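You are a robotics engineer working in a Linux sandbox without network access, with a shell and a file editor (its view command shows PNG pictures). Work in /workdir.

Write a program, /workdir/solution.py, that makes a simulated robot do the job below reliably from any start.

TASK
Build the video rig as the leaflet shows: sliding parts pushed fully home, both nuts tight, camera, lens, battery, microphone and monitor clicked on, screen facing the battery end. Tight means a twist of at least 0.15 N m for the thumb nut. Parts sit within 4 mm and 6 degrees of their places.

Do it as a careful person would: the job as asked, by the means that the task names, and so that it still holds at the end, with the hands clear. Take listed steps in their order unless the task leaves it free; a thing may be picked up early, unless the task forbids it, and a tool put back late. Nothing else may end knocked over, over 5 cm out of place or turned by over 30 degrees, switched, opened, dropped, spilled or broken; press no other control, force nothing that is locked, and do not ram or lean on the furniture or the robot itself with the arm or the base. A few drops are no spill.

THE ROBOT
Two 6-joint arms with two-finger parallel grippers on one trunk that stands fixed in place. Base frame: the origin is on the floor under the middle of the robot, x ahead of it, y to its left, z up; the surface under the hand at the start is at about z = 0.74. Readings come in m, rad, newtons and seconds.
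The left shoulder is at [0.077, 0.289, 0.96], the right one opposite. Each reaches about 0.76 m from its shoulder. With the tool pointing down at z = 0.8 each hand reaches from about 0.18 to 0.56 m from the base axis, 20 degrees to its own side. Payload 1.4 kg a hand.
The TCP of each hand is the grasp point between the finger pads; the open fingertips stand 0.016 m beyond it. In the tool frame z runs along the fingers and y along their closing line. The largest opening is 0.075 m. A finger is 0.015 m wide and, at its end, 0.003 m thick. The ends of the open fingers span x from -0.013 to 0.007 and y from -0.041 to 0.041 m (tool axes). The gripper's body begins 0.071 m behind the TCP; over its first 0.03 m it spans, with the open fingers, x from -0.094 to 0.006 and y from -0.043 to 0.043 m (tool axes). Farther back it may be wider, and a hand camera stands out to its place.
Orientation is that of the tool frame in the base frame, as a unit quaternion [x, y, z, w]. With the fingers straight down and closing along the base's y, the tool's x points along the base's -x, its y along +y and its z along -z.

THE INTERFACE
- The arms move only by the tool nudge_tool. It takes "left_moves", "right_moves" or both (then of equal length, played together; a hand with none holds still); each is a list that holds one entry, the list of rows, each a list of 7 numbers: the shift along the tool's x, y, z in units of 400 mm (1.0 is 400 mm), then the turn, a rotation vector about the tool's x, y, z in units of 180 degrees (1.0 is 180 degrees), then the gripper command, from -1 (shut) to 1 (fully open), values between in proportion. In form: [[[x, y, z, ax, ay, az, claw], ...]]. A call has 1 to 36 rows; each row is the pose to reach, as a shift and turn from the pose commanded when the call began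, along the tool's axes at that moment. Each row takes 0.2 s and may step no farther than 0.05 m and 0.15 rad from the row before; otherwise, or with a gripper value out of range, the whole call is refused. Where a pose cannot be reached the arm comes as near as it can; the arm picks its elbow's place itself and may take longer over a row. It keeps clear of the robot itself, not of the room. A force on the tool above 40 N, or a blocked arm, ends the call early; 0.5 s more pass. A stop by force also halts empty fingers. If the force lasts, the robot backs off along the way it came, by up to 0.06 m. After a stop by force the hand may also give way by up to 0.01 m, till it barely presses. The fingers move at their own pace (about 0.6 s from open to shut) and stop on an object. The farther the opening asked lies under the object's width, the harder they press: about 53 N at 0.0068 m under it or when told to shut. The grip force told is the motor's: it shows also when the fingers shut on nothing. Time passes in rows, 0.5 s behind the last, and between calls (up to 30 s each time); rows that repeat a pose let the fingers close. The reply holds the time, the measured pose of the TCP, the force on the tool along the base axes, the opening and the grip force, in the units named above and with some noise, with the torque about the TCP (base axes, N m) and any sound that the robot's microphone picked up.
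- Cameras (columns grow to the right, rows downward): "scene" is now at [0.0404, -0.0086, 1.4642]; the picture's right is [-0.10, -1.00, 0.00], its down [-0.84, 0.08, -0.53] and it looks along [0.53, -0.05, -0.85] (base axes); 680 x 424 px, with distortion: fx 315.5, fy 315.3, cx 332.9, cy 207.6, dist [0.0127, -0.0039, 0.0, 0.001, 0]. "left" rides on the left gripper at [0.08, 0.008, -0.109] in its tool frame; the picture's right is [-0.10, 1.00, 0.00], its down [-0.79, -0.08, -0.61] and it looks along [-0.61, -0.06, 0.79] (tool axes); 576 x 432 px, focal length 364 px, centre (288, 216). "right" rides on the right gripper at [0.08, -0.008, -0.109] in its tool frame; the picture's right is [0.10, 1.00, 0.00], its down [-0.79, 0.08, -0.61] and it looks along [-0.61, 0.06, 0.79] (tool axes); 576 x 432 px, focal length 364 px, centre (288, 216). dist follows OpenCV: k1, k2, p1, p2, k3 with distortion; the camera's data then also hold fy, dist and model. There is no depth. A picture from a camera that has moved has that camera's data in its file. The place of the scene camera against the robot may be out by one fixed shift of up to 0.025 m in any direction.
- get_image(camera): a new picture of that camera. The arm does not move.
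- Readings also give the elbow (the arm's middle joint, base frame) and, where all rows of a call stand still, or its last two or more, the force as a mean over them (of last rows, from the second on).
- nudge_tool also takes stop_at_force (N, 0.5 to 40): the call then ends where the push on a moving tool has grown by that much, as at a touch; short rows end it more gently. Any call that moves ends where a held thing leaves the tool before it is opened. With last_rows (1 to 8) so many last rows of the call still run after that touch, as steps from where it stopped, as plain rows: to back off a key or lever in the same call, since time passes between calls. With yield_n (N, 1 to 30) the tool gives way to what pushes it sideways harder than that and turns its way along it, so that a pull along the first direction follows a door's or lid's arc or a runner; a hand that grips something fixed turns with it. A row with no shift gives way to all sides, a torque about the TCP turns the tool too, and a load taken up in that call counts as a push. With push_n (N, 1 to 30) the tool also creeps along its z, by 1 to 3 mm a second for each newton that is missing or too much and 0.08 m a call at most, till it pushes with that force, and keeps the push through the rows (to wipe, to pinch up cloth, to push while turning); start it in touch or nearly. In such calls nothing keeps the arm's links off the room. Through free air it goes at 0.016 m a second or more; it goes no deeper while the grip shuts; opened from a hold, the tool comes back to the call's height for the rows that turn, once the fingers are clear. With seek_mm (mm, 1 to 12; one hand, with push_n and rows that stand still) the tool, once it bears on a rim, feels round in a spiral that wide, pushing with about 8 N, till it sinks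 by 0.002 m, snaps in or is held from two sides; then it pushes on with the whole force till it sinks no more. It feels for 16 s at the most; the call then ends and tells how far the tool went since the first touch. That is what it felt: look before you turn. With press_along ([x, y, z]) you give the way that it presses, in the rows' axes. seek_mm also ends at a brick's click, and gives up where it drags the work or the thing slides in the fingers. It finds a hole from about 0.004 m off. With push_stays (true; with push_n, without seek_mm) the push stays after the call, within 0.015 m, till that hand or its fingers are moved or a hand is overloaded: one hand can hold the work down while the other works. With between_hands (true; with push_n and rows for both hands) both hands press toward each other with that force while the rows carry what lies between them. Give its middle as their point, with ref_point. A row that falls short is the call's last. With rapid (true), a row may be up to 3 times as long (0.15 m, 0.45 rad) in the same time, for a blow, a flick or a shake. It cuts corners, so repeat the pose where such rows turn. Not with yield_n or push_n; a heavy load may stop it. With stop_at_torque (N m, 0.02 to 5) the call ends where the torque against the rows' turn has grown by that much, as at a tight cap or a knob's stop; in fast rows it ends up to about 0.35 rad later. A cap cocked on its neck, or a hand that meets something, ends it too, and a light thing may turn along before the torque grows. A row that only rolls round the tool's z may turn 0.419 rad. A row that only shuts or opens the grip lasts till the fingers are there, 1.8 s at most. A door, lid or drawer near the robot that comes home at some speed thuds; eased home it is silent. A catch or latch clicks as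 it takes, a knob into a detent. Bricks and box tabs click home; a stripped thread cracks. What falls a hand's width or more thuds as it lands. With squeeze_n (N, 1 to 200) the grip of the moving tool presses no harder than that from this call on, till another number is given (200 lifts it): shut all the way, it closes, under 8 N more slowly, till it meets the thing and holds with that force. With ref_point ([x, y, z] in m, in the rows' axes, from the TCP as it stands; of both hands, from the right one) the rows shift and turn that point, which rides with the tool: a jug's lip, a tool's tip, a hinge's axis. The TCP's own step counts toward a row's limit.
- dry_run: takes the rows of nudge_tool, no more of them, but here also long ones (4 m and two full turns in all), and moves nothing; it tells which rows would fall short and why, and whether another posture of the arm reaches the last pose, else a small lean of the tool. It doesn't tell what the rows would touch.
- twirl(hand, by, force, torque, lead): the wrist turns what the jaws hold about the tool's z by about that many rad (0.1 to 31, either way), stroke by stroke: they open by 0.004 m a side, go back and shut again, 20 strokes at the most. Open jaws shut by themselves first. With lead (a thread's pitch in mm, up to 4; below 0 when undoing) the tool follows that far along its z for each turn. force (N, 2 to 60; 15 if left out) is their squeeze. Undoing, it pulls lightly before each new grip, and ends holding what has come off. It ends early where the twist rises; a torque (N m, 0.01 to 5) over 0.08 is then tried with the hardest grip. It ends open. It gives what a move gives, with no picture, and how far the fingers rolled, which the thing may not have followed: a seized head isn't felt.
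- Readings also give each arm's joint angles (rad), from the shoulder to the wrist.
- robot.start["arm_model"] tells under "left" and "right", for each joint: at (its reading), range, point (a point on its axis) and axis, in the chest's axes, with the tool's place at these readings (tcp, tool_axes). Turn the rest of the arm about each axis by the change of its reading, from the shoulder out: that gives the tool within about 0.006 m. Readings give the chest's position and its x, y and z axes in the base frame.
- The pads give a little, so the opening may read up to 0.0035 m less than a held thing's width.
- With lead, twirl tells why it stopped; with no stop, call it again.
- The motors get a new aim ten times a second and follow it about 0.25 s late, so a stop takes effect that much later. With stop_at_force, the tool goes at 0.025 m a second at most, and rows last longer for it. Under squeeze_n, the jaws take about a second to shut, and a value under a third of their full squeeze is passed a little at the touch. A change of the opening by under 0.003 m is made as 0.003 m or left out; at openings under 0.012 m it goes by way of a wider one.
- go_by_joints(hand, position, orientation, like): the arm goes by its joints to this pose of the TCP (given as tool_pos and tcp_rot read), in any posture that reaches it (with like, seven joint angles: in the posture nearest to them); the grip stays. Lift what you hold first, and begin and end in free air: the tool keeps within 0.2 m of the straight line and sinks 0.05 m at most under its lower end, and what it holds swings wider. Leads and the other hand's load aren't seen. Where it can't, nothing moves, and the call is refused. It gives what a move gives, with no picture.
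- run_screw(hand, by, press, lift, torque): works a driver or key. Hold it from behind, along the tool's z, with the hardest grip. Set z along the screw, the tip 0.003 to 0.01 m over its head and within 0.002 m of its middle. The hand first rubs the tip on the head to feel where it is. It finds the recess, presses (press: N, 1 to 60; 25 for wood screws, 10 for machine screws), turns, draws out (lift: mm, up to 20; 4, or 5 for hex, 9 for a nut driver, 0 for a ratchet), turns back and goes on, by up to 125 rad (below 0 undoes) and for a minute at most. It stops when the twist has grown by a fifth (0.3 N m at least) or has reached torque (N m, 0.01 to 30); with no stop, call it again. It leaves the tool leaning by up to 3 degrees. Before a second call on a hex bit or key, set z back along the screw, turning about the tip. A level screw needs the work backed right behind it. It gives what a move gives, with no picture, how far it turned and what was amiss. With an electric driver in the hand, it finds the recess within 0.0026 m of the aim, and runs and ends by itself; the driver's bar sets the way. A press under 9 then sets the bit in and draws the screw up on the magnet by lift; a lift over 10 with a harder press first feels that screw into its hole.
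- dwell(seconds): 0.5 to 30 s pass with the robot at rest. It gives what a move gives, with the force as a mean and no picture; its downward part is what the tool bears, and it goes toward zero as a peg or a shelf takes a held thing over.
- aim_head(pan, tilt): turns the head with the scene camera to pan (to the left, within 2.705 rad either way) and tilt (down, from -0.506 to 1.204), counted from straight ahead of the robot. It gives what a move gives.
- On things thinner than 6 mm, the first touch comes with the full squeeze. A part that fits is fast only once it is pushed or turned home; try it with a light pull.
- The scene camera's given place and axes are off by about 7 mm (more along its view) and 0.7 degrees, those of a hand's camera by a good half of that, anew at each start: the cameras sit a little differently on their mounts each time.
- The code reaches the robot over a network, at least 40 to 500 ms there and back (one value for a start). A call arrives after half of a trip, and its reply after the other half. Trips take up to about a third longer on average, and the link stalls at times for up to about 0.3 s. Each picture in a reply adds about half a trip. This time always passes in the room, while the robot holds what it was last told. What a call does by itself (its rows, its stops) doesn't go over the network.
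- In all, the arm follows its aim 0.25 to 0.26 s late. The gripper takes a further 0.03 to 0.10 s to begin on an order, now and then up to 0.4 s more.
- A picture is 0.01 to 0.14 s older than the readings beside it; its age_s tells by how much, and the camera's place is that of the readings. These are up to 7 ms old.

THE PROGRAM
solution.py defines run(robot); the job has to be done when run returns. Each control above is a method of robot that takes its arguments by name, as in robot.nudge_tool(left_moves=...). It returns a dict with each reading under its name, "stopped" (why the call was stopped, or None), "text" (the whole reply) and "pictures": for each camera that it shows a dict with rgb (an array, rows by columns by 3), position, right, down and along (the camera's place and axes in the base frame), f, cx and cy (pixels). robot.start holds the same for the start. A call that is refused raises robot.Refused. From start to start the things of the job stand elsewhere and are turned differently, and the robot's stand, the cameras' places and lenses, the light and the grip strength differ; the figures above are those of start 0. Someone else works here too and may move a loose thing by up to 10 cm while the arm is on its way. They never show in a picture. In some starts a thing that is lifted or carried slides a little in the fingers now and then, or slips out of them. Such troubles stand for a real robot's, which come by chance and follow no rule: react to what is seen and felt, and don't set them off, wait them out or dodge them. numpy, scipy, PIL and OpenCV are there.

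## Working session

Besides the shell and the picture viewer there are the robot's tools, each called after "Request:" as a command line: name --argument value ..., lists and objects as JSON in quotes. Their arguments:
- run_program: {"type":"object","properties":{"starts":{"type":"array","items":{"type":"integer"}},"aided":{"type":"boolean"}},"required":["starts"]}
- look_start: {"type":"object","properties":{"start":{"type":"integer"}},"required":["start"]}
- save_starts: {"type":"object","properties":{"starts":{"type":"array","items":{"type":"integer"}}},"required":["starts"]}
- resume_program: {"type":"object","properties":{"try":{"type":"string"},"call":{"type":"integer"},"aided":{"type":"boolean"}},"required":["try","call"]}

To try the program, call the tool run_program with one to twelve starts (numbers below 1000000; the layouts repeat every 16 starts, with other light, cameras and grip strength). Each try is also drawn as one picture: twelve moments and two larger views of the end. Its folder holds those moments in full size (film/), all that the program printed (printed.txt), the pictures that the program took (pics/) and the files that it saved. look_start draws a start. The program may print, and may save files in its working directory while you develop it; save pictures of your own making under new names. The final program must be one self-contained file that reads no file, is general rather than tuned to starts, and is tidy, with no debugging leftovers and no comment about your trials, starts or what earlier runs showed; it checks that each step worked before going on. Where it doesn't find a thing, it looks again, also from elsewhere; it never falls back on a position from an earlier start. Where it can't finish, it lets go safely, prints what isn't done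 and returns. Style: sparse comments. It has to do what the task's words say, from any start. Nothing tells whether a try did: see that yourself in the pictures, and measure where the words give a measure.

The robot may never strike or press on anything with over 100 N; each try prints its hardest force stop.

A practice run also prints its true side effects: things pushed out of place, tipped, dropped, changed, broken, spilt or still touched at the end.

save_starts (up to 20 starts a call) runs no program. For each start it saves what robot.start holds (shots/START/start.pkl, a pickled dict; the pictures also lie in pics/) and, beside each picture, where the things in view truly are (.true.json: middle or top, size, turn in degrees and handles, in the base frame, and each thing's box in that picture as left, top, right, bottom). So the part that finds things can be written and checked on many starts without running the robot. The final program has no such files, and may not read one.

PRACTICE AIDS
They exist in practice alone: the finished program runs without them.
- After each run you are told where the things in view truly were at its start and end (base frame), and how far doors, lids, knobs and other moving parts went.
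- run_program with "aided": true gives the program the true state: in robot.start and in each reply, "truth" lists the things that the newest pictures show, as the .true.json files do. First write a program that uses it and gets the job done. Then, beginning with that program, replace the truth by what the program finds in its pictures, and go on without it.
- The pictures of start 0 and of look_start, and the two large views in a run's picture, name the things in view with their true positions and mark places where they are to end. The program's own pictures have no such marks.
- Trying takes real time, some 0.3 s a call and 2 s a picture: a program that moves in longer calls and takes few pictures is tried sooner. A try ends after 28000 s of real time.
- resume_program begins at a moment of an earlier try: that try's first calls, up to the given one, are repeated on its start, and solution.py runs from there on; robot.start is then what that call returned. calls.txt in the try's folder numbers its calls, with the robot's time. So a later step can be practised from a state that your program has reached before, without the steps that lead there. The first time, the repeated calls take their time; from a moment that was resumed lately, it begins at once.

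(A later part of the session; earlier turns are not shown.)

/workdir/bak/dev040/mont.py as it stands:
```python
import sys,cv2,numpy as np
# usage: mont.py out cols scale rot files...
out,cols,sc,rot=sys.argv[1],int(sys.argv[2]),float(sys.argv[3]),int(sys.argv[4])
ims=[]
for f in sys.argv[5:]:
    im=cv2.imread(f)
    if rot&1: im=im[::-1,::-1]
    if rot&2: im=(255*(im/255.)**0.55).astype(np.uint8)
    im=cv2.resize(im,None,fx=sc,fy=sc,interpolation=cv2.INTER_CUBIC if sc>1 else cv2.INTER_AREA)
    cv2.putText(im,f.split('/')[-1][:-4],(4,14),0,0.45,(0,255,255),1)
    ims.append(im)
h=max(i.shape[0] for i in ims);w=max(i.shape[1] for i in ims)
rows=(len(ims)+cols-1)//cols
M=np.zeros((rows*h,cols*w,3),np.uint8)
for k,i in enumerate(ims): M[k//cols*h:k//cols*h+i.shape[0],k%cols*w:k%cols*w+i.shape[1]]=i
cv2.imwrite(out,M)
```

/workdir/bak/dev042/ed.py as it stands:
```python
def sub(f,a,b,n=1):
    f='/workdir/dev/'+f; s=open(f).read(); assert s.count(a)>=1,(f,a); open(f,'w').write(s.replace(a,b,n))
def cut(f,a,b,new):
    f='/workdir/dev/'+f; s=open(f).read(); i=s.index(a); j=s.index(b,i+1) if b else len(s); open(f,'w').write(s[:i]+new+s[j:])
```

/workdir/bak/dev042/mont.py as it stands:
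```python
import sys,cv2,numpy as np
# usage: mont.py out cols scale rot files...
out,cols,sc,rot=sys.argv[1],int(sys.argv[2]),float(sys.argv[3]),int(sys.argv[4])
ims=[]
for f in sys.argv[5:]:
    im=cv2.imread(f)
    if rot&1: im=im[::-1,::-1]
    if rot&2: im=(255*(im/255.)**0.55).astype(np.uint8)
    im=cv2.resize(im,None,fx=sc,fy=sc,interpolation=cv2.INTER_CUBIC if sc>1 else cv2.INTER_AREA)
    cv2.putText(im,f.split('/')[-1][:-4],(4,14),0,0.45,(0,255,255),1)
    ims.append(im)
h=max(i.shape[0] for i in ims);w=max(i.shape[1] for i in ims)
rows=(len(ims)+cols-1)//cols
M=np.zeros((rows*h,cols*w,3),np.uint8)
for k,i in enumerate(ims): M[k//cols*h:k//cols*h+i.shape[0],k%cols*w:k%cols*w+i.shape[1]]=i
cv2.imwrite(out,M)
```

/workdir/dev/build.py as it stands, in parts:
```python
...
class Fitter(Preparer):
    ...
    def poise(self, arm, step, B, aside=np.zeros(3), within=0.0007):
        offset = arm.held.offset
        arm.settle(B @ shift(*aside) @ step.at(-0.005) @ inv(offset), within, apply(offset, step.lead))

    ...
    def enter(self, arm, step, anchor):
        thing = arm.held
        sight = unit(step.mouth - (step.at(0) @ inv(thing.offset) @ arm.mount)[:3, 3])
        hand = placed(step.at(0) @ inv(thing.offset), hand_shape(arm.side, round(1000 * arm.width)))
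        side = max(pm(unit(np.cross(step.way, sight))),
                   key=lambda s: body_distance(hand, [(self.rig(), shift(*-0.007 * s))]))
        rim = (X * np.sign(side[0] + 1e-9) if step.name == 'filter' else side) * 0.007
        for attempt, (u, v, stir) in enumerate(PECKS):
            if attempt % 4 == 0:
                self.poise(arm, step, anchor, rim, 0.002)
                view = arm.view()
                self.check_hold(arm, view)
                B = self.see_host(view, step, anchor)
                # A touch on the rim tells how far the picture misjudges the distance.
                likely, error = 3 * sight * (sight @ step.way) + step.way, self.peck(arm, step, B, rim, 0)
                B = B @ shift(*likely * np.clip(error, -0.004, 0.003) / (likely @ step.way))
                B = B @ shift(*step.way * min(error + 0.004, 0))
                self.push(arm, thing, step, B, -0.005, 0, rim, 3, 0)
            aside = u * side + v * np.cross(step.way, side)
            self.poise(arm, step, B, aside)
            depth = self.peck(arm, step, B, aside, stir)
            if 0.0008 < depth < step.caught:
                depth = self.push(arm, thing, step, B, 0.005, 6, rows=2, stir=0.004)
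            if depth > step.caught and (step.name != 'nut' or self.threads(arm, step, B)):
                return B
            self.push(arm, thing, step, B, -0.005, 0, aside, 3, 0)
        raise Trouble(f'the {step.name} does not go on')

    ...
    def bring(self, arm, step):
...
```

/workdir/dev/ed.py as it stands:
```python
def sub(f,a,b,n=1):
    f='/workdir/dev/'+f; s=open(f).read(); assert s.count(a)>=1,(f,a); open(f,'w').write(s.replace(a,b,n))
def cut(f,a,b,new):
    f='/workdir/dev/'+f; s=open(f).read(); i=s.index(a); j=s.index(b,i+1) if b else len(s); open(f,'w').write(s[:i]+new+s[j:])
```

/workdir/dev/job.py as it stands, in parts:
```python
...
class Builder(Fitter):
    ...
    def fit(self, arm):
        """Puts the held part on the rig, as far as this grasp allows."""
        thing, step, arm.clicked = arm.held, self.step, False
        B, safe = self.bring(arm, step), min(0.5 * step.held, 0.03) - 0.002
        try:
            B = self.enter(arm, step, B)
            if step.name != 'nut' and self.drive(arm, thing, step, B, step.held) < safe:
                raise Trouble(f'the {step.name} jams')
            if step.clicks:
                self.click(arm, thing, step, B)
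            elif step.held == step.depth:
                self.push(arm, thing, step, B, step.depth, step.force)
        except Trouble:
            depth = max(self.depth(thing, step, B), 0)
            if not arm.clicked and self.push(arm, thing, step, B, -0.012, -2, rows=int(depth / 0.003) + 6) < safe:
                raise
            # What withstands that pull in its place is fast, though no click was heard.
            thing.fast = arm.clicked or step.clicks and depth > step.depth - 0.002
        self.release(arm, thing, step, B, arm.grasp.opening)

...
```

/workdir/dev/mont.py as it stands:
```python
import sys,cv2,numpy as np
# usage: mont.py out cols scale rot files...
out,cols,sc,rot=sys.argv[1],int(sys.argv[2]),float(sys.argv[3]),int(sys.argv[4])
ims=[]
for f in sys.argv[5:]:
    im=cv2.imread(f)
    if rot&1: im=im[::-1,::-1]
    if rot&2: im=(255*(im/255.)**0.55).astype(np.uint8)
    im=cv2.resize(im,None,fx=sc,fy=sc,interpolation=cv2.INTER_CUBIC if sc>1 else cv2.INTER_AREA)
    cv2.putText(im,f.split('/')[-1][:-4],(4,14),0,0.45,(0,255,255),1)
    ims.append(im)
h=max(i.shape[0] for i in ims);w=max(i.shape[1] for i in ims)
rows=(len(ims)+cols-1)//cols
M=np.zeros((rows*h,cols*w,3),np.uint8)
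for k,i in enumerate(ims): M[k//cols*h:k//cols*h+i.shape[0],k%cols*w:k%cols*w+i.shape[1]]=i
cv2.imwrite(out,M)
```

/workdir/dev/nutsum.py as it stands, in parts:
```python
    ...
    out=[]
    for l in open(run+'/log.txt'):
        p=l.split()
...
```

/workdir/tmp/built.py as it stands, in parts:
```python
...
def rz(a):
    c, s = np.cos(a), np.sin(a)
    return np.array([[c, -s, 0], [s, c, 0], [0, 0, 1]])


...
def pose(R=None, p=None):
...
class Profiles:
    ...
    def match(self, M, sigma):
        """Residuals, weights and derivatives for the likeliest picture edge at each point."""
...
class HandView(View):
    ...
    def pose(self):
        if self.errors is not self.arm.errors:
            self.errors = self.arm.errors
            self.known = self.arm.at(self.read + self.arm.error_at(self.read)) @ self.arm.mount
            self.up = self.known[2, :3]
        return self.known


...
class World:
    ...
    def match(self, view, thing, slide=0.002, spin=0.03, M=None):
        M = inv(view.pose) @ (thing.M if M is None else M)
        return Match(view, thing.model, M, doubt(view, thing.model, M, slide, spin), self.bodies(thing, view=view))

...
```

```bash
cd /workdir/runs/043_start90 && python ../../dev/mont.py /workdir/tmp/m.png 3 0.55 1 ov046.jpg ov047.jpg ov048.jpg ov049.jpg ov050.jpg ov052.jpg
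```

```text
(no output)
```

View /workdir/tmp/m.png

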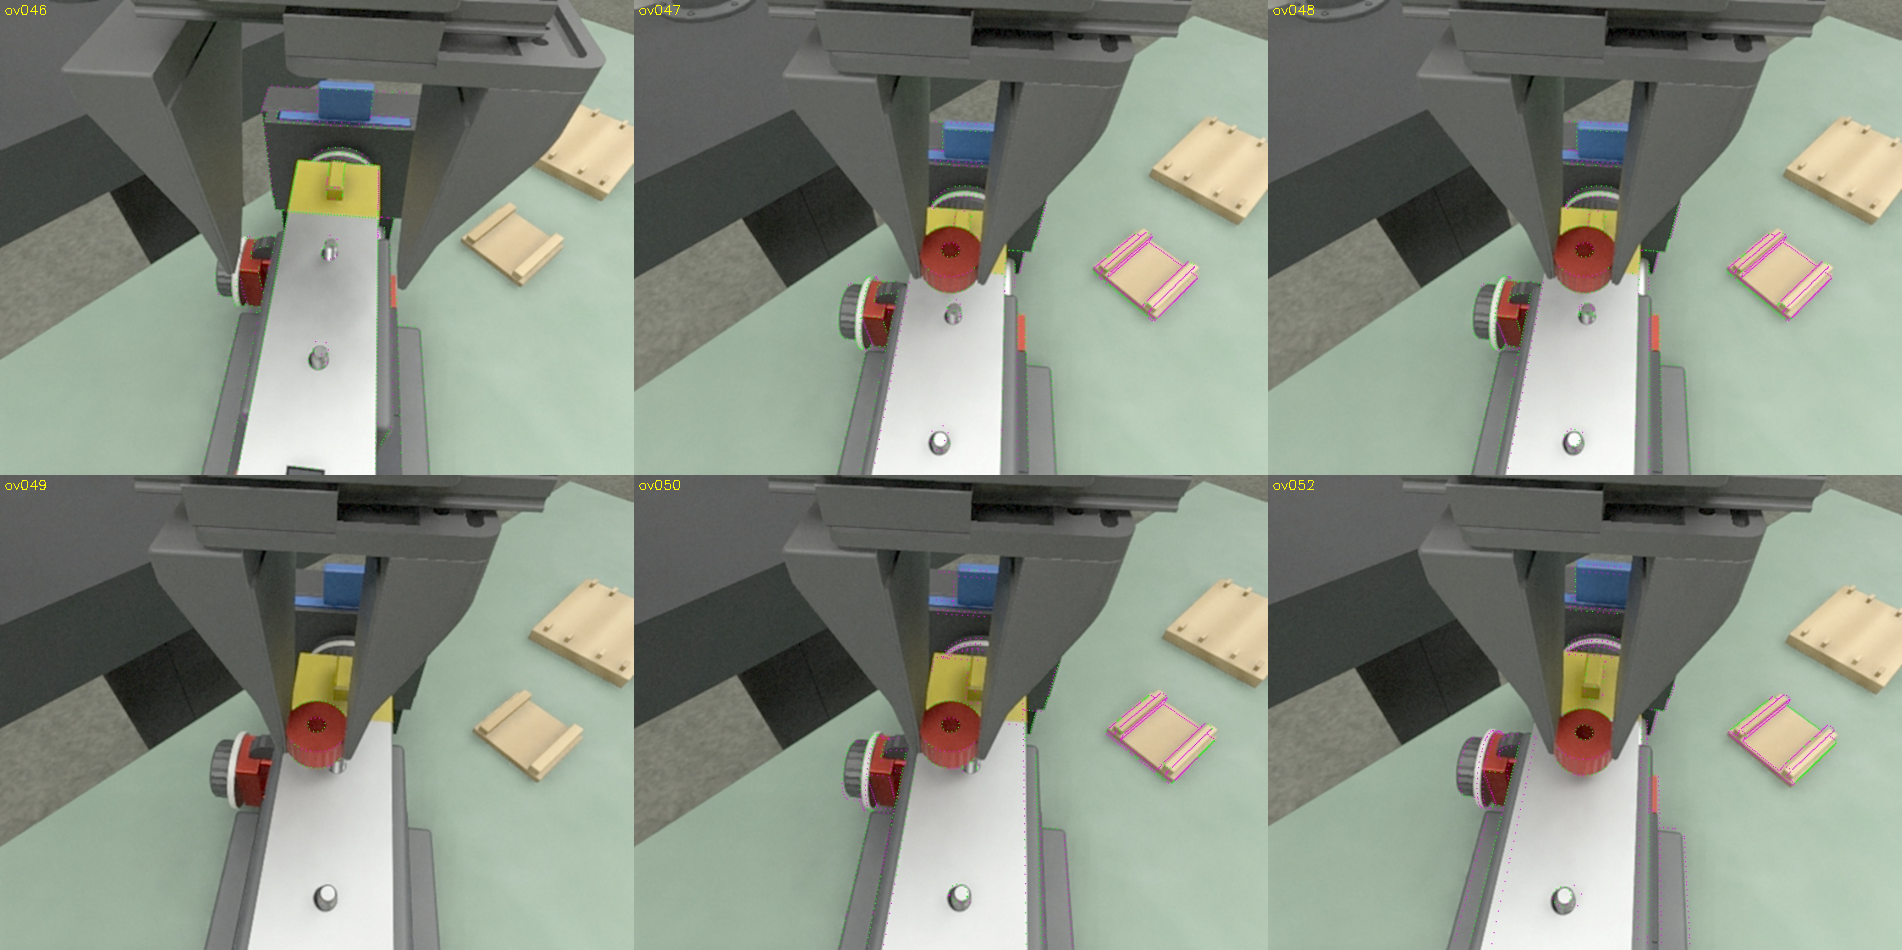

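```bash
cd /workdir/runs && cat > /workdir/dev/entry.py <<'EOF'
# entry.py name RUNPREFIX.. : pushes during each entry
import sys,re,glob
name=sys.argv[1]
for d in sorted(sum([glob.glob(f'/workdir/runs/{p}*') for p in sys.argv[2:]],[])):
    cur=None; out=[]
    for l in open(d+'/log.txt'):
        m=re.match(r'(\d+)\s+hold (\w+)',l)
        if m: cur=m[2]
        if re.match(r'\d+ (push on|DONE|TROUBLE)',l) or 'fitted' in l:
            if out: print(d[-11:],' '.join(out), '|',re.sub(r'\s+',' ',l)[:62].split('[')[0])
            out=[]; cur=None
        m=re.match(r'(\d+)\s+push (\S+) (\S+) \[(.*?)\] \[(.*?)\] \[(.*?)\]',l)
        if m and cur==name:
            p=[float(x) for x in m[4].split()]; f=[float(x) for x in m[6].split()]
            k=0 if name in('rod','focus','lens','matte','battery') else 2
            lat=(sum(x*x for x in p)-p[k]**2)**.5
            out.append(f'{float(m[2]):.0f}/{m[3]}:{p[k]*(1 if k==0 else -1):.1f}'+(f'({lat:.0f})' if m[2]=='5.0' else ''))
EOF
python /workdir/dev/entry.py nut 043 042 040 | cut -c1-220; grep -n "^STEPS" -B32 -A18 ../dev/grasps.py | cut -c1-170; sed -n 1,14p ../dev/build.py
```

```text
040_start64 5/3:0.2(7) -5/0:-4.5 0/2.3:3.4 5/3:3.5(1) 2/1:3.6 1/-3:3.0 3/0:3.8 | 926 push on nut right 0.022 
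040_start64 5/3:0.5(5) -5/0:-3.5 1/2.3:1.5 5/3:1.6(0) 2/1:4.7 2/-3:3.1 3/0:4.2 | 1197 push on nut right 0.022 
040_start67 5/3:1.8(6) -5/0:-5.5 1/2.3:0.7 5/3:1.2(1) -5/0:-2.7 2/2.3:4.2 5/3:4.4(3) 2/1:3.9 2/-3:3.1 3/0:3.7 | 801 push on nut left 0.022 
040_start67 5/3:2.3(7) -5/0:-5.9 0/2.3:3.8 5/3:4.1(1) 2/1:3.4 1/-3:2.6 3/0:3.5 | 1036 push on nut left 0.022 
040_start68 5/3:2.1(7) -5/0:-4.8 2/2.3:3.6 5/3:4.0(1) 2/1:2.9 1/-3:1.9 2/0:2.5 | 624 push on nut left 0.022 
040_start68 5/3:-1.3(6) -5/0:-4.1 1/2.3:1.0 5/3:1.3(0) 2/1:0.0 -2/-3:-7.0 -5/0:-7.6 1/2.3:0.4 5/3:1.0(4) -5/0:-5.4 1/2.3:1.0 5/3:1.4(4) 2/1:0.7 -2/-3:-8.8 -5/0:-2.1 1/2.3:4.5 5/3:5.2(4) 2/1:4.2 2/-3:3.3 3/0:4.0 | 878 pus
040_start69 5/3:-0.6(7) -5/0:-1.5 2/2.3:3.7 5/3:3.9(2) 2/1:3.8 2/-3:3.6 4/0:4.1 | 758 push on nut right 0.022 
040_start69 5/3:0.9(7) -5/0:-0.8 1/2.3:3.6 5/3:3.9(2) 2/1:3.8 2/-3:3.6 4/0:3.8 | 901 push on nut right 0.022 
040_start70 5/3:-2.0(7) -5/0:-1.8 0/2.3:0.5 5/3:0.9(1) -5/0:-2.2 0/2.3:3.8 5/3:4.0(3) 2/1:4.1 2/-3:3.4 3/0:4.1 | 830 push on nut left 0.022 
040_start70 5/3:1.6(7) -5/0:-5.9 0/2.3:3.4 5/3:3.8(2) 2/1:3.3 1/-3:2.7 3/0:3.1 | 981 push on nut right 0.022 
040_start72 5/3:2.8(6) -5/0:-7.0 1/2.3:3.2 5/3:4.0(1) 2/1:3.0 1/-3:2.3 2/0:2.9 | 702 push on nut left 0.022 
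040_start72 5/3:-0.0(7) -5/0:-6.9 2/2.3:3.6 5/3:4.2(0) 2/1:3.9 2/-3:2.8 3/0:3.6 | 826 push on nut left 0.022 
040_start73 5/3:2.0(7) -5/0:-3.3 0/2.3:3.5 5/3:4.0(1) 2/1:3.6 1/-3:2.8 3/0:3.3 | 735 push on nut right 0.022 
040_start73 5/3:0.3(6) -5/0:-2.2 0/2.3:0.6 5/3:0.7(1) -5/0:-6.0 0/2.3:2.9 5/3:3.8(2) 2/1:3.6 1/-3:2.9 3/0:3.4 | 898 push on nut right 0.022 
040_start75 5/3:0.6(6) -5/0:-0.5 0/2.3:3.3 5/3:3.4(2) 2/1:3.4 1/-3:2.8 3/0:3.2 | 703 push on nut right 0.022 
040_start75 5/3:1.9(7) -5/0:-2.3 1/2.3:0.9 5/3:1.1(3) -5/0:-1.6 1/2.3:0.9 5/3:1.3(2) 2/1:0.9 -1/-3:-4.4 -5/0:-3.1 0/2.3:0.9 5/3:1.3(4) 2/1:1.2 -1/-3:-2.8 -3/0:-1.3 | 903 push on nut right 0.022 
040_start76 5/3:2.8(6) -5/0:-1.5 1/2.3:3.3 5/3:3.8(3) 2/1:3.7 1/-3:3.2 3/0:3.6 | 720 push on nut right 0.022 
040_start76 5/3:2.2(7) -5/0:-3.8 0/2.3:3.5 5/3:3.9(1) 2/1:3.5 1/-3:3.3 3/0:3.7 | 859 push on nut right 0.022 
040_start77 5/3:1.4(7) -5/0:-1.9 0/2.3:0.6 5/3:0.7(4) -5/0:-6.2 0/2.3:4.0 5/3:4.3(2) 2/1:4.2 2/-3:3.7 4/0:3.9 | 693 push on nut left 0.022 
040_start77 5/3:1.1(9) -5/0:-3.8 0/2.3:-1.5 5/3:-1.5(2) -5/0:-3.6 0/2.3:1.8 5/3:2.1(1) 2/1:2.4 0/-3:1.5 2/0:2.0 | 860 push on nut left 0.022 
040_start78 5/3:2.6(7) -5/0:-2.5 0/2.3:3.5 5/3:4.0(1) 2/1:3.7 1/-3:2.9 3/0:3.3 | 715 push on nut left 0.022 
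040_start78 5/3:2.8(8) -5/0:-9.0 1/2.3:3.2 5/3:3.6(2) 2/1:3.4 1/-3:3.1 3/0:3.3 | 832 push on nut right 0.022 
042_start69 5/3:3.7(10) -5/0:-2.0 0/2.3:-3.1 5/3:-2.9(1) -5/0:-3.9 0/2.3:0.6 5/3:0.5(1) -5/0:-0.2 0/2.3:-2.4 5/3:-2.3(5) -5/0:-5.1 0/2.3:-2.5 5/3:-2.4(6) -5/0:-3.9 5/3:-0.5(7) -5/0:-2.9 1/2.3:3.6 5/3:3.8(2) 2/1:4.1 2/-3:
042_start69 5/3:0.4(7) -5/0:0.5 0/2.3:0.7 5/3:0.5(1) -5/0:-3.5 1/2.3:3.8 5/3:3.9(1) 2/1:4.0 2/-3:3.4 3/0:3.9 | 438 push on nut right 0.022 
042_start72 5/3:4.9(7) -5/0:-4.5 2/2.3:4.9 5/3:5.7(2) 2/1:5.0 3/-3:4.4 4/0:4.8 | 305 push on nut left 0.022 
042_start72 5/3:4.6(9) -5/0:-2.5 0/2.3:-2.1 5/3:-1.6(2) -5/0:-7.2 0/2.3:1.6 5/3:1.6(0) 2/1:1.4 -1/-3:0.3 0/0:1.1 | 426 push on nut left 0.022 
042_start77 5/3:3.1(9) -5/0:-1.6 0/2.3:-0.4 5/3:0.2(0) -5/0:-0.4 0/2.3:0.8 5/3:1.3(0) 2/1:1.2 -1/-3:0.3 0/0:0.8 | 258 push on nut left 0.022 
042_start77 5/3:2.3(8) -5/0:-4.4 0/2.3:0.5 5/3:0.8(5) -5/0:-4.3 0/2.3:-3.0 5/3:4.2(2) 2/1:4.0 2/-3:3.5 4/0:4.2 | 393 push on nut left 0.022 
042_start78 5/3:3.8(6) -5/0:-2.4 0/2.3:3.1 5/3:3.5(1) 2/1:3.8 2/-3:3.1 3/0:3.7 | 363 push on nut left 0.022 
042_start78 5/3:2.5(7) -5/0:-3.2 1/2.3:3.7 5/3:4.3(1) 2/1:3.5 1/-3:2.9 3/0:3.5 | 500 push on nut right 0.022 
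043_start81 5/3:-1.1(7) -5/0:-7.1 2/2.3:3.5 5/3:4.0(1) 2/1:3.3 1/-3:2.4 2/0:3.6 | 829 push on nut right 0.022 
043_start81 5/3:3.3(7) -5/0:-4.4 2/2.3:3.4 5/3:3.7(1) 2/1:3.6 1/-3:2.9 3/0:3.2 | 961 push on nut right 0.022 
043_start82 5/3:2.6(6) -5/0:-2.8 1/2.3:3.8 5/3:4.0(1) 2/1:4.4 2/-3:3.9 4/0:4.3 | 755 push on nut right 0.022 
043_start82 5/3:-1.0(7) -5/0:-4.4 1/2.3:3.1 5/3:3.2(2) 2/1:3.0 1/-3:2.5 2/0:3.1 | 901 push on nut right 0.022 
043_start83 5/3:3.0(7) -5/0:-4.5 2/2.3:3.7 5/3:4.3(1) 2/1:3.1 1/-3:2.6 3/0:3.3 | 703 push on nut left 0.022 
043_start83 5/3:1.3(6) -5/0:-2.4 1/2.3:0.5 5/3:0.8(3) -5/0:-1.6 2/2.3:4.0 5/3:4.3(1) 2/1:3.4 1/-3:2.6 3/0:3.3 | 843 push on nut left 0.022 
043_start84 5/3:2.7(7) -5/0:-4.3 2/2.3:3.5 5/3:4.0(2) 2/1:3.1 1/-3:2.5 2/0:2.9 | 626 push on nut left 0.022 
043_start84 5/3:2.7(7) -5/0:-6.1 0/2.3:3.1 5/3:4.1(0) 2/1:3.2 1/-3:2.6 3/0:2.6 | 762 push on nut right 0.022 
043_start85 5/3:-0.4(7) -5/0:-3.1 0/2.3:3.5 5/3:3.8(1) 2/1:3.8 2/-3:3.6 4/0:3.9 | 634 push on nut right 0.022 
043_start85 5/3:0.2(6) -5/0:-4.3 1/2.3:0.8 5/3:1.0(2) -5/0:-2.3 0/2.3:3.9 5/3:4.1(3) 2/1:3.8 2/-3:3.6 4/0:4.0 | 779 push on nut right 0.022 
043_start86 5/3:2.3(7) -5/0:-4.1 1/2.3:3.9 5/3:4.0(2) 2/1:3.5 1/-3:2.8 3/0:3.3 | 750 push on nut left 0.022 
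043_start86 5/3:2.5(7) -5/0:-3.0 1/2.3:3.7 5/3:3.9(2) 2/1:3.5 1/-3:3.0 3/0:3.2 | 881 push on nut left 0.022 
043_start87 5/3:4.0(7) -5/0:-1.9 1/2.3:3.7 5/3:3.6(1) 2/1:3.3 1/-3:2.7 3/0:3.4 | 646 push on nut right 0.022 
043_start87 5/3:0.1(7) -5/0:-8.0 0/2.3:3.6 5/3:4.2(3) 2/1:4.1 2/-3:2.8 3/0:3.6 | 778 push on nut right 0.022 
043_start88 5/3:4.5(7) -5/0:-6.5 2/2.3:2.4 5/3:2.5(1) 2/1:1.7 -1/-3:-4.6 -5/0:-5.8 2/2.3:5.0 5/3:5.5(2) 2/1:4.5 2/-3:4.1 4/0:4.5 | 676 push on nut left 0.022 
043_start88 5/3:0.9(8) -5/0:-5.5 0/2.3:3.4 5/3:3.8(2) 2/1:3.9 2/-3:2.8 3/0:3.4 | 792 push on nut left 0.022 
043_start89 5/3:-0.8(5) -5/0:-6.0 1/2.3:3.6 5/3:3.8(1) 2/1:3.9 2/-3:3.3 3/0:3.9 | 667 push on nut right 0.022 
043_start89 5/3:2.5(7) -5/0:-2.4 0/2.3:0.5 5/3:0.8(0) -5/0:-2.0 0/2.3:3.6 5/3:4.0(2) 2/1:3.9 2/-3:3.3 3/0:4.1 | 825 push on nut right 0.022 
043_start90 5/3:3.7(9) -5/0:-1.7 0/2.3:0.2 5/3:0.4(1) -5/0:-0.3 0/2.3:-0.5 5/3:-0.4(1) -5/0:-0.8 0/2.3:-1.3 5/3:-1.3(3) -5/0:-1.8 0/2.3:-2.3 5/3:-2.7(1) -5/0:-2.9 5/3:1.3(2) -5/0:-0.1 0/2.3:-0.6 5/3:-0.8(3) -5/0:-1.0 0/2
043_start91 5/3:-1.0(7) -5/0:-3.7 1/2.3:1.0 5/3:1.4(2) 2/1:1.3 -1/-3:-4.0 -5/0:-5.1 0/2.3:5.7 5/3:6.0(9) 2/1:-0.4 -3/-3:-7.7 -5/0:-1.9 1/2.3:4.8 5/3:5.2(2) 2/1:5.1 3/-3:4.5 4/0:5.0 | 796 push on nut right 0.022 
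043_start91 5/3:2.8(6) -5/0:-3.6 0/2.3:0.7 5/3:3.8(2) 2/1:3.9 2/-3:3.4 3/0:4.0 | 954 push on nut right 0.022 
116-          'nut': final((0, 0, 5), Y, 22, [X], spare=18)}
117-TONGUE = final((43, 0, 47), X, 10.6, [Y, -Y], spare=24, tilts=TILTS)
118-BRACES = [g for a, out in itertools.product((0.8, 0.5, 0.2), (0.8, 0, 1.5)) for s in (1, -1)
119-          for g in pokes((73, 54 * s, 13.5), [rz(s * out) @ ry(a) @ -Z])]
120-
121-
122-@functools.cache
123-def usable(name, side):
124-    """The grasps in which the hand can come in and shut without touching the part elsewhere."""
125-    own = [(MODELS[name], np.eye(4))]
126-
127-    def fits(g):
128-        shut, wide = (hand_shape(side, round(1000 * w)) for w in (g.width + 0.003, g.opening))
129-        poses = [(g.entry @ shift(z=-back), wide) for back in (0, 0.012, 0.03)] + [(g.G, shut)]
130-        return all(body_distance(placed(M, balls), own) > 0.0004 for M, balls in poses)
131-
132-    return [g for g in GRASPS[name] if fits(g)]
133-
134-
135-class Step:
136-    """A part's place on the rig, the way it goes there, how far, its leading point and what takes it. In mm."""
137-
138-    def __init__(self, name, place, way, depth, lead, host, force, held=None):
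139-        self.name, self.place, self.way, self.depth = name, shift(*np.array(place) / 1000), way, depth / 1000
140-        self.lead, self.host, self.force, self.held = np.array(lead) / 1000, host, force, (held or depth) / 1000
141-        self.caught, self.twist = (0.0003, pose(rz(-1.2))) if name == 'nut' else (0.004, np.eye(4))
142-        self.solids, self.clicks, self.mouth = at(SHAPES[name], *place), force > 20, apply(self.at(0), self.lead)
143-
144-    def at(self, depth):
145-        return shift(*self.way * (depth - self.depth)) @ self.place
146-
147-
148:STEPS = [Step('rod', (-112.5, 30, 31.1), X, 65, (100, 0, 0), 'base', 11, 42),
149-         Step('rod', (-112.5, -30, 31.1), X, 65, (100, 0, 0), 'base', 11, 42),
150-         Step('focus', (-89.9, 0, 31.1), X, 135, (12.4, 0, 0), 'rod', 12, 115),
151-         Step('camera', (-32.5, 0, 47), -Z, 6.5, (0, 0, 0), 'base', 37),
152-         Step('lens', (-78.7, 0, 87), X, 8.8, (10, 0, 0), 'camera', 37),
153-         Step('matte', (-168.3, 0, 30.3), X, 60.2, (16, 0, 0), 'rod', 12),
154-         Step('battery', (43, 0, 46.7), -Z, 11.3, (0, 0, 0), 'base', 37),
155-         Step('filter', (-160.2, 0, 46.7), -Z, 79.5, (0, 0, 0), 'matte', 8),
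156-         Step('plate', (-32.5, 0, 117.1), -Z, 17.5, (0, 0, 0), 'camera', 10),
157-         Step('nut', (-57.5, 0, 125.8), -Z, 8.8, (0, 0, 0), 'camera', 4, 2),
158-         Step('nut', (-7.5, 0, 125.8), -Z, 8.8, (0, 0, 0), 'camera', 4, 2),
159-         Step('mic', (-100.5, 0, 125.8), -Z, 8.8, (0, 0, 0), 'plate', 37),
160-         Step('monitor', (35.5, 0, 125.8), -Z, 8.8, (0, 0, 0), 'plate', 37)]
161-
162-
163-@functools.cache
164-def rig_model(steps, base=True):
165-    """The parts of these steps in their places, as one model."""
166-    solids = SHAPES['base'] * base + [solid for step in steps for solid in step.solids]
from ground import *

# Shifts of the aim across the way, and how wide the part is stirred there.
PECKS = np.array([(0, 0, 4), (0, 0, 8), (0, 4, 8), (0, -4, 8), (0, 0, 8), (4, 0, 8), (-4, 0, 8)]) / 1000


def vagueness(view, model, M, others, point):
    """The variances of a model's pose at a point that a view like this would leave."""
    e, info, A = Edges(view, model, M, others, 2, 300), np.linalg.inv(spread(0.003, 0.02)), adjoint(shift(*-point))
    if e.n >= 8:
        J = e.offsets(M)[1] / np.sqrt(1 + 0.4 * np.bincount(e.group)[e.group, None])
        info += J.T @ J
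    return np.diag(A @ np.linalg.inv(info) @ A.T)
```

```bash
cd /workdir/dev && cat > /workdir/tmp/e3.py <<'EOF'
import sys; sys.path.insert(0,'/workdir/dev')
from ed import *
sub('grasps.py',"(0.0003, pose(rz(-1.2)))","(-np.inf, pose(rz(-1.2)))")
sub('build.py',"else side) * 0.007\n","else side) * (0.006 if step.name == 'nut' else 0.007)\n")
sub('build.py',"self.poise(arm, step, anchor, rim, 0.002)","self.poise(arm, step, anchor, rim, 0.0012)")
sub('job.py',"        B, safe = self.bring(arm, step), min(0.5 * step.held, 0.03) - 0.002\n","        B, safe = self.bring(arm, step), -0.006 if step.name == 'nut' else min(0.5 * step.held, 0.03) - 0.002\n")
EOF
python /workdir/tmp/e3.py; sed -n 1,105p grasps.py | cut -c1-150;  awk '$1>=860 && $1<=880' ../runs/043_start80/log.txt | cut -c1-200
```

```text
from motion import *


class Grasp:
    """A tool pose in a part's frame. Those that put the part on the rig have its turn there."""

    def __init__(self, G, width, cost=0.0, spare=18, turn=None, entry=None):
        self.G, self.width, self.cost, self.turn = G, width / 1000, cost, turn
        self.opening = min((width + spare) / 1000, FULL)
        # A skewed grasp begins at another pose, and the fingers swing the part into line.
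        self.skewed, self.entry = entry is not None, G if entry is None else entry
        # The dearest grasps are too weak to lift the part, and only tow it over the table.
        self.tows = cost > 5


def tool_at(tip, closing, approach):
    """The tool pose with the middle between its fingertips at this point, given in mm."""
    R = np.column_stack([np.cross(closing, approach), closing, approach])
    return pose(R, (np.array(tip) - R @ (-1.5, 0, 16)) / 1000)


def fan(points, closing, width, angles, reach=0, cost=0.0, spare=18, around=None, skew=0):
    """Grasps from many sides of the closing line, with the fingertips so far past each point."""
    grasps, around = [], (-Z if abs(closing[2]) < 0.99 else -X) if around is None else around
    for point, angle, sign in itertools.product(points, np.radians(angles), (1, -1)):
        approach = rexp(closing * angle) @ around
        G = tool_at(point + reach * approach, sign * closing, approach)
        for lean in np.radians(np.unique(pm(skew))):
            R = rexp(np.cross(closing, approach) * lean)
            entry = tool_at(point + reach * R @ approach, sign * R @ closing, R @ approach) if skew else None
            grasps.append(Grasp(G, width, cost, spare, entry=entry))
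    return grasps


def final(tip, closing, width, cameras, turns=(np.eye(3),), cost=0.0, spare=14, tilts=(0,)):
    """Grasps from above with the hand's camera on one of these sides, for each turn that leaves the part the same."""
    return [Grasp(pose(turn.T) @ tool_at(tip, closing * np.sign(np.cross(closing, -Z) @ camera),
                                         rexp(closing * np.radians(tilt)) @ -Z),
                  width, cost + abs(tilt) / 80, spare, pose(turn))
            for camera in cameras for turn in turns for tilt in tilts]


def rolled(points, width, rolls, angles, reach, cost, spare=14):
    """Grasps from around a cylinder that lies along x."""
    return [g for a in np.radians(rolls) for g in fan(points, rx(a) @ Y, width, angles, reach, cost, spare, rx(a) @ -Z)]


ROUND, STEEP, TILTS = np.arange(0, 360, 15), np.arange(-45, 46, 7.5), (0, -12, 12, -24, 24)
BOTH, TWELVE = (np.eye(3), rz(PI)), [rz(k * PI / 6) for k in range(12)]
GRASPS = {
    'rod': final((25, 0, -5.5), Y, 15, [-X], BOTH) + fan([(0, 0, -5)], Y, 15, STEEP, spare=14)
    + rolled([(-76, 0, 0), (76, 0, 0)], 15, (-30, -15, 0, 15, 30), (0,), 8, 1.5),
    'lens': final((-46, 0, -11), Y, 48.4, [-X]) + final((-32, 0, -11), Y, 48.4, [X], cost=0.2)
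    + final((-46, 0, -6), Y, 48.4, [-X], [rx(a) for a in (-0.45, -0.25, 0.25, 0.45)], 0.6)
    + fan([(-35, 0, 0)], Y, 48.4, ROUND, 11) + rolled([(-35, 0, 0)], 48.4, (-21, -14, 14, 21), (0,), 6, 0.6, 11)
    + rolled([(11, 0, 0)], 21.5, STEEP[::2], (0,), 9, 3)
    + rolled([(11, 0, 0)], 21.5, (-57, -51, 51, 57), (0,), 6, 3.5, 12),
    'focus': final((0, 0, -8), X, 24.8, [Y, -Y], tilts=TILTS[:3])
    + fan([(0, -8, -8), (0, 18, -8)], X, 24.8, STEEP, cost=0.1)
    + fan([(0, 0, 3), (0, 22, 3)], X, 24.8, STEEP[::2], 3, 2.0, 24, skew=14),
    'matte': final((-4, 0, 83), X, 40, [Y, -Y], tilts=TILTS)
    + fan([(-4, 0, 66), (-4, -22, 72), (-4, 22, 72)], X, 40, STEEP)
    + fan([(-4, 0, 88)], X, 40, STEEP[::2], 16, 2.0, 35, skew=14)
    + fan([(-4, 0, 90)], X, 40, STEEP[::2], 16, 3.0, 35, skew=28),
    'filter': final((0, 0, 83), X, 7.2, [Y, -Y], BOTH, tilts=range(-60, 61, 12)) + fan([(0, 0, 83)], X, 7.2, STEEP)
    + [g for s in (1, -1) for g in fan([(1.6 * s, 0, 87)], Y, 32, STEEP, cost=0.5, around=s * X)],
    'plate': final((0, 0, 2), Y, 44, [X, -X], tilts=TILTS)
    + fan([(0, 0, 2.5), (-20, 0, 2.5), (20, 0, 2.5)], Y, 44, STEEP, cost=0.1)
    + fan([(68, 0, 10.5)], X, 12, STEEP, cost=1.5) + fan([(-68, 0, 10.5)], X, 20, STEEP, cost=1.5),
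    'battery': final((0, 0, 30), Y, 56, [X, -X], BOTH, tilts=TILTS) + final((0, 0, 35), X, 32, [Y, -Y], BOTH, 0.4)
    + final((4, 0, 42), Y, 56, [X], BOTH, 0.3)
    + fan([(0, 0, 30), (0, 0, 40)], Y, 56, ROUND, 12) + fan([(0, 0, 30)], X, 32, ROUND, 8)
    + fan([(0, 0, 30)], Z, 60, ROUND, 10, 0.2),
    'camera': final((0, 0, 35), Y, 58, [X, -X], spare=17) + fan([(0, 0, 38)], Y, 58, ROUND, 6)
    + fan([(0, 0, 35), (-8, 0, 35), (8, 0, 35)], Z, 70, ROUND, 2, 1.0)
    + fan([(-25, 0, 83), (25, 0, 83)], X, 5.7, ROUND, 7, 6),
    'mic': final((0, 0, 5), Y, 30, [X, -X], tilts=TILTS) + fan([(0, 0, 7)], X, 30, ROUND, 8, 0.2)
    + rolled([(26, 0, 36.3)], 19.8, ROUND, (-30, -15, 0, 15, 30), 5, 0.33)
    + rolled([(26, 0, 36.3)], 19.8, ROUND, (-30, -15, 0, 15, 30), 9, 0.2)
    + rolled([(-42, 0, 36.3)], 28.8, ROUND, (-34, 0, 34), 9, 1.5),
    'monitor': final((0, 0, 42), X, 16, [Y, -Y], tilts=TILTS) + fan([(0, 0, 41)], X, 16, ROUND, 2)
    + fan([(-6, 0, 5), (8, 0, 2)], Y, 30, ROUND, cost=0.3)
    + fan([(-3, -16, 41), (-3, 16, 41), (-3, -25, 41), (-3, 25, 41)], Z, 54, STEEP * 1.5, cost=0.3, spare=16),
    'nut': [g for R in TWELVE for g in final((0, 0, 5), R @ Y, 22, [R @ X], TWELVE)]
    + [g for R in TWELVE[:6] for g in fan([(0, 0, 10)], R @ Y, 22, ROUND, 6)]
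    + [g for R in TWELVE[:6] for g in fan([(0, 0, 12)], R @ Y, 22, (-68, -53, 53, 68), 5, 0.5)],
}


def pokes(tip, approaches, cost=0.0, rolls=4):
    """Poses of the shut fingers with their tips at a point, from these directions and with any roll."""
    return [Grasp(tool_at(tip, rexp(a * roll) @ unit(np.cross(a, X)), a), 0, cost + 2 * (1 + a[2]), 0, np.eye(4))
            for a in approaches for roll in np.arange(rolls) * 2 * PI / rolls]


def prods(name, tip, tilts, leans=(0,), cost=0.0):
    """Pokes that just touch the front of a sliding part near a point, best with the flat of a finger."""
    found, own, hand = [], [(MODELS[name], np.eye(4))], hand_shape('left', 0)
    for g in pokes(tip, [rx(lean) @ ry(-tilt) @ -Z for tilt in tilts for lean in leans], cost, 12):
        poses = (shift(-back) @ g.G for back in np.arange(0, 0.012, 0.0005))
        G = next((G for G in poses if body_distance(placed(G, hand), own) > 0), g.G)
        if body_distance(placed(G, hand[hand[:, 2] < -0.02]), own) > 0.002 and G is not g.G:
            found.append(Grasp(G, 0, g.cost + 0.5 * abs(G[0, 0]), 0, np.eye(4)))
    return found

860   push 11.3 8 [-0.3  0.  -8.8] [-1.1  1.1  0.9] [0.6 1.1 6.1]
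861 TEXT heard: snap 5
861   push 11.3 10 [ -0.6   0.2 -12.1] [2.1 3.6 0.8] [0.7 0.3 7. ]
862   push 11.3 12 [ -0.8  -0.2 -13.1] [-3.   4.1  0.5] [ 0.7 -0.4  8.9]
863   push 11.3 7 [ -1.1   0.2 -12.6] [-1.4  5.2 -1.3] [-0.2  1.   4.7]
864   push 11.3 0 [ -2.2   1.4 -11.2] [0.9 8.2 0.3] [ 2.4  3.8 -2.1]
868   rig 0.79 0.96 301 [ 1.5 -0.4  1.8 -1.3  0.6  0.7] 1
868   fitted battery 0.82 0.95 0.82 depth 12.6 of 11.3 [-0.2  0.1 -1.4 -1.4  0.4  0.4]
868     [ov54]
868 DONE 1849.5 battery
868 TROUBLE there is no way to take the filter
876   found filter [674.5 476.9 794.9] was [672.4 478.4 794.9] [0. 0. 1.]
876 TROUBLE there is no way to take the filter
```

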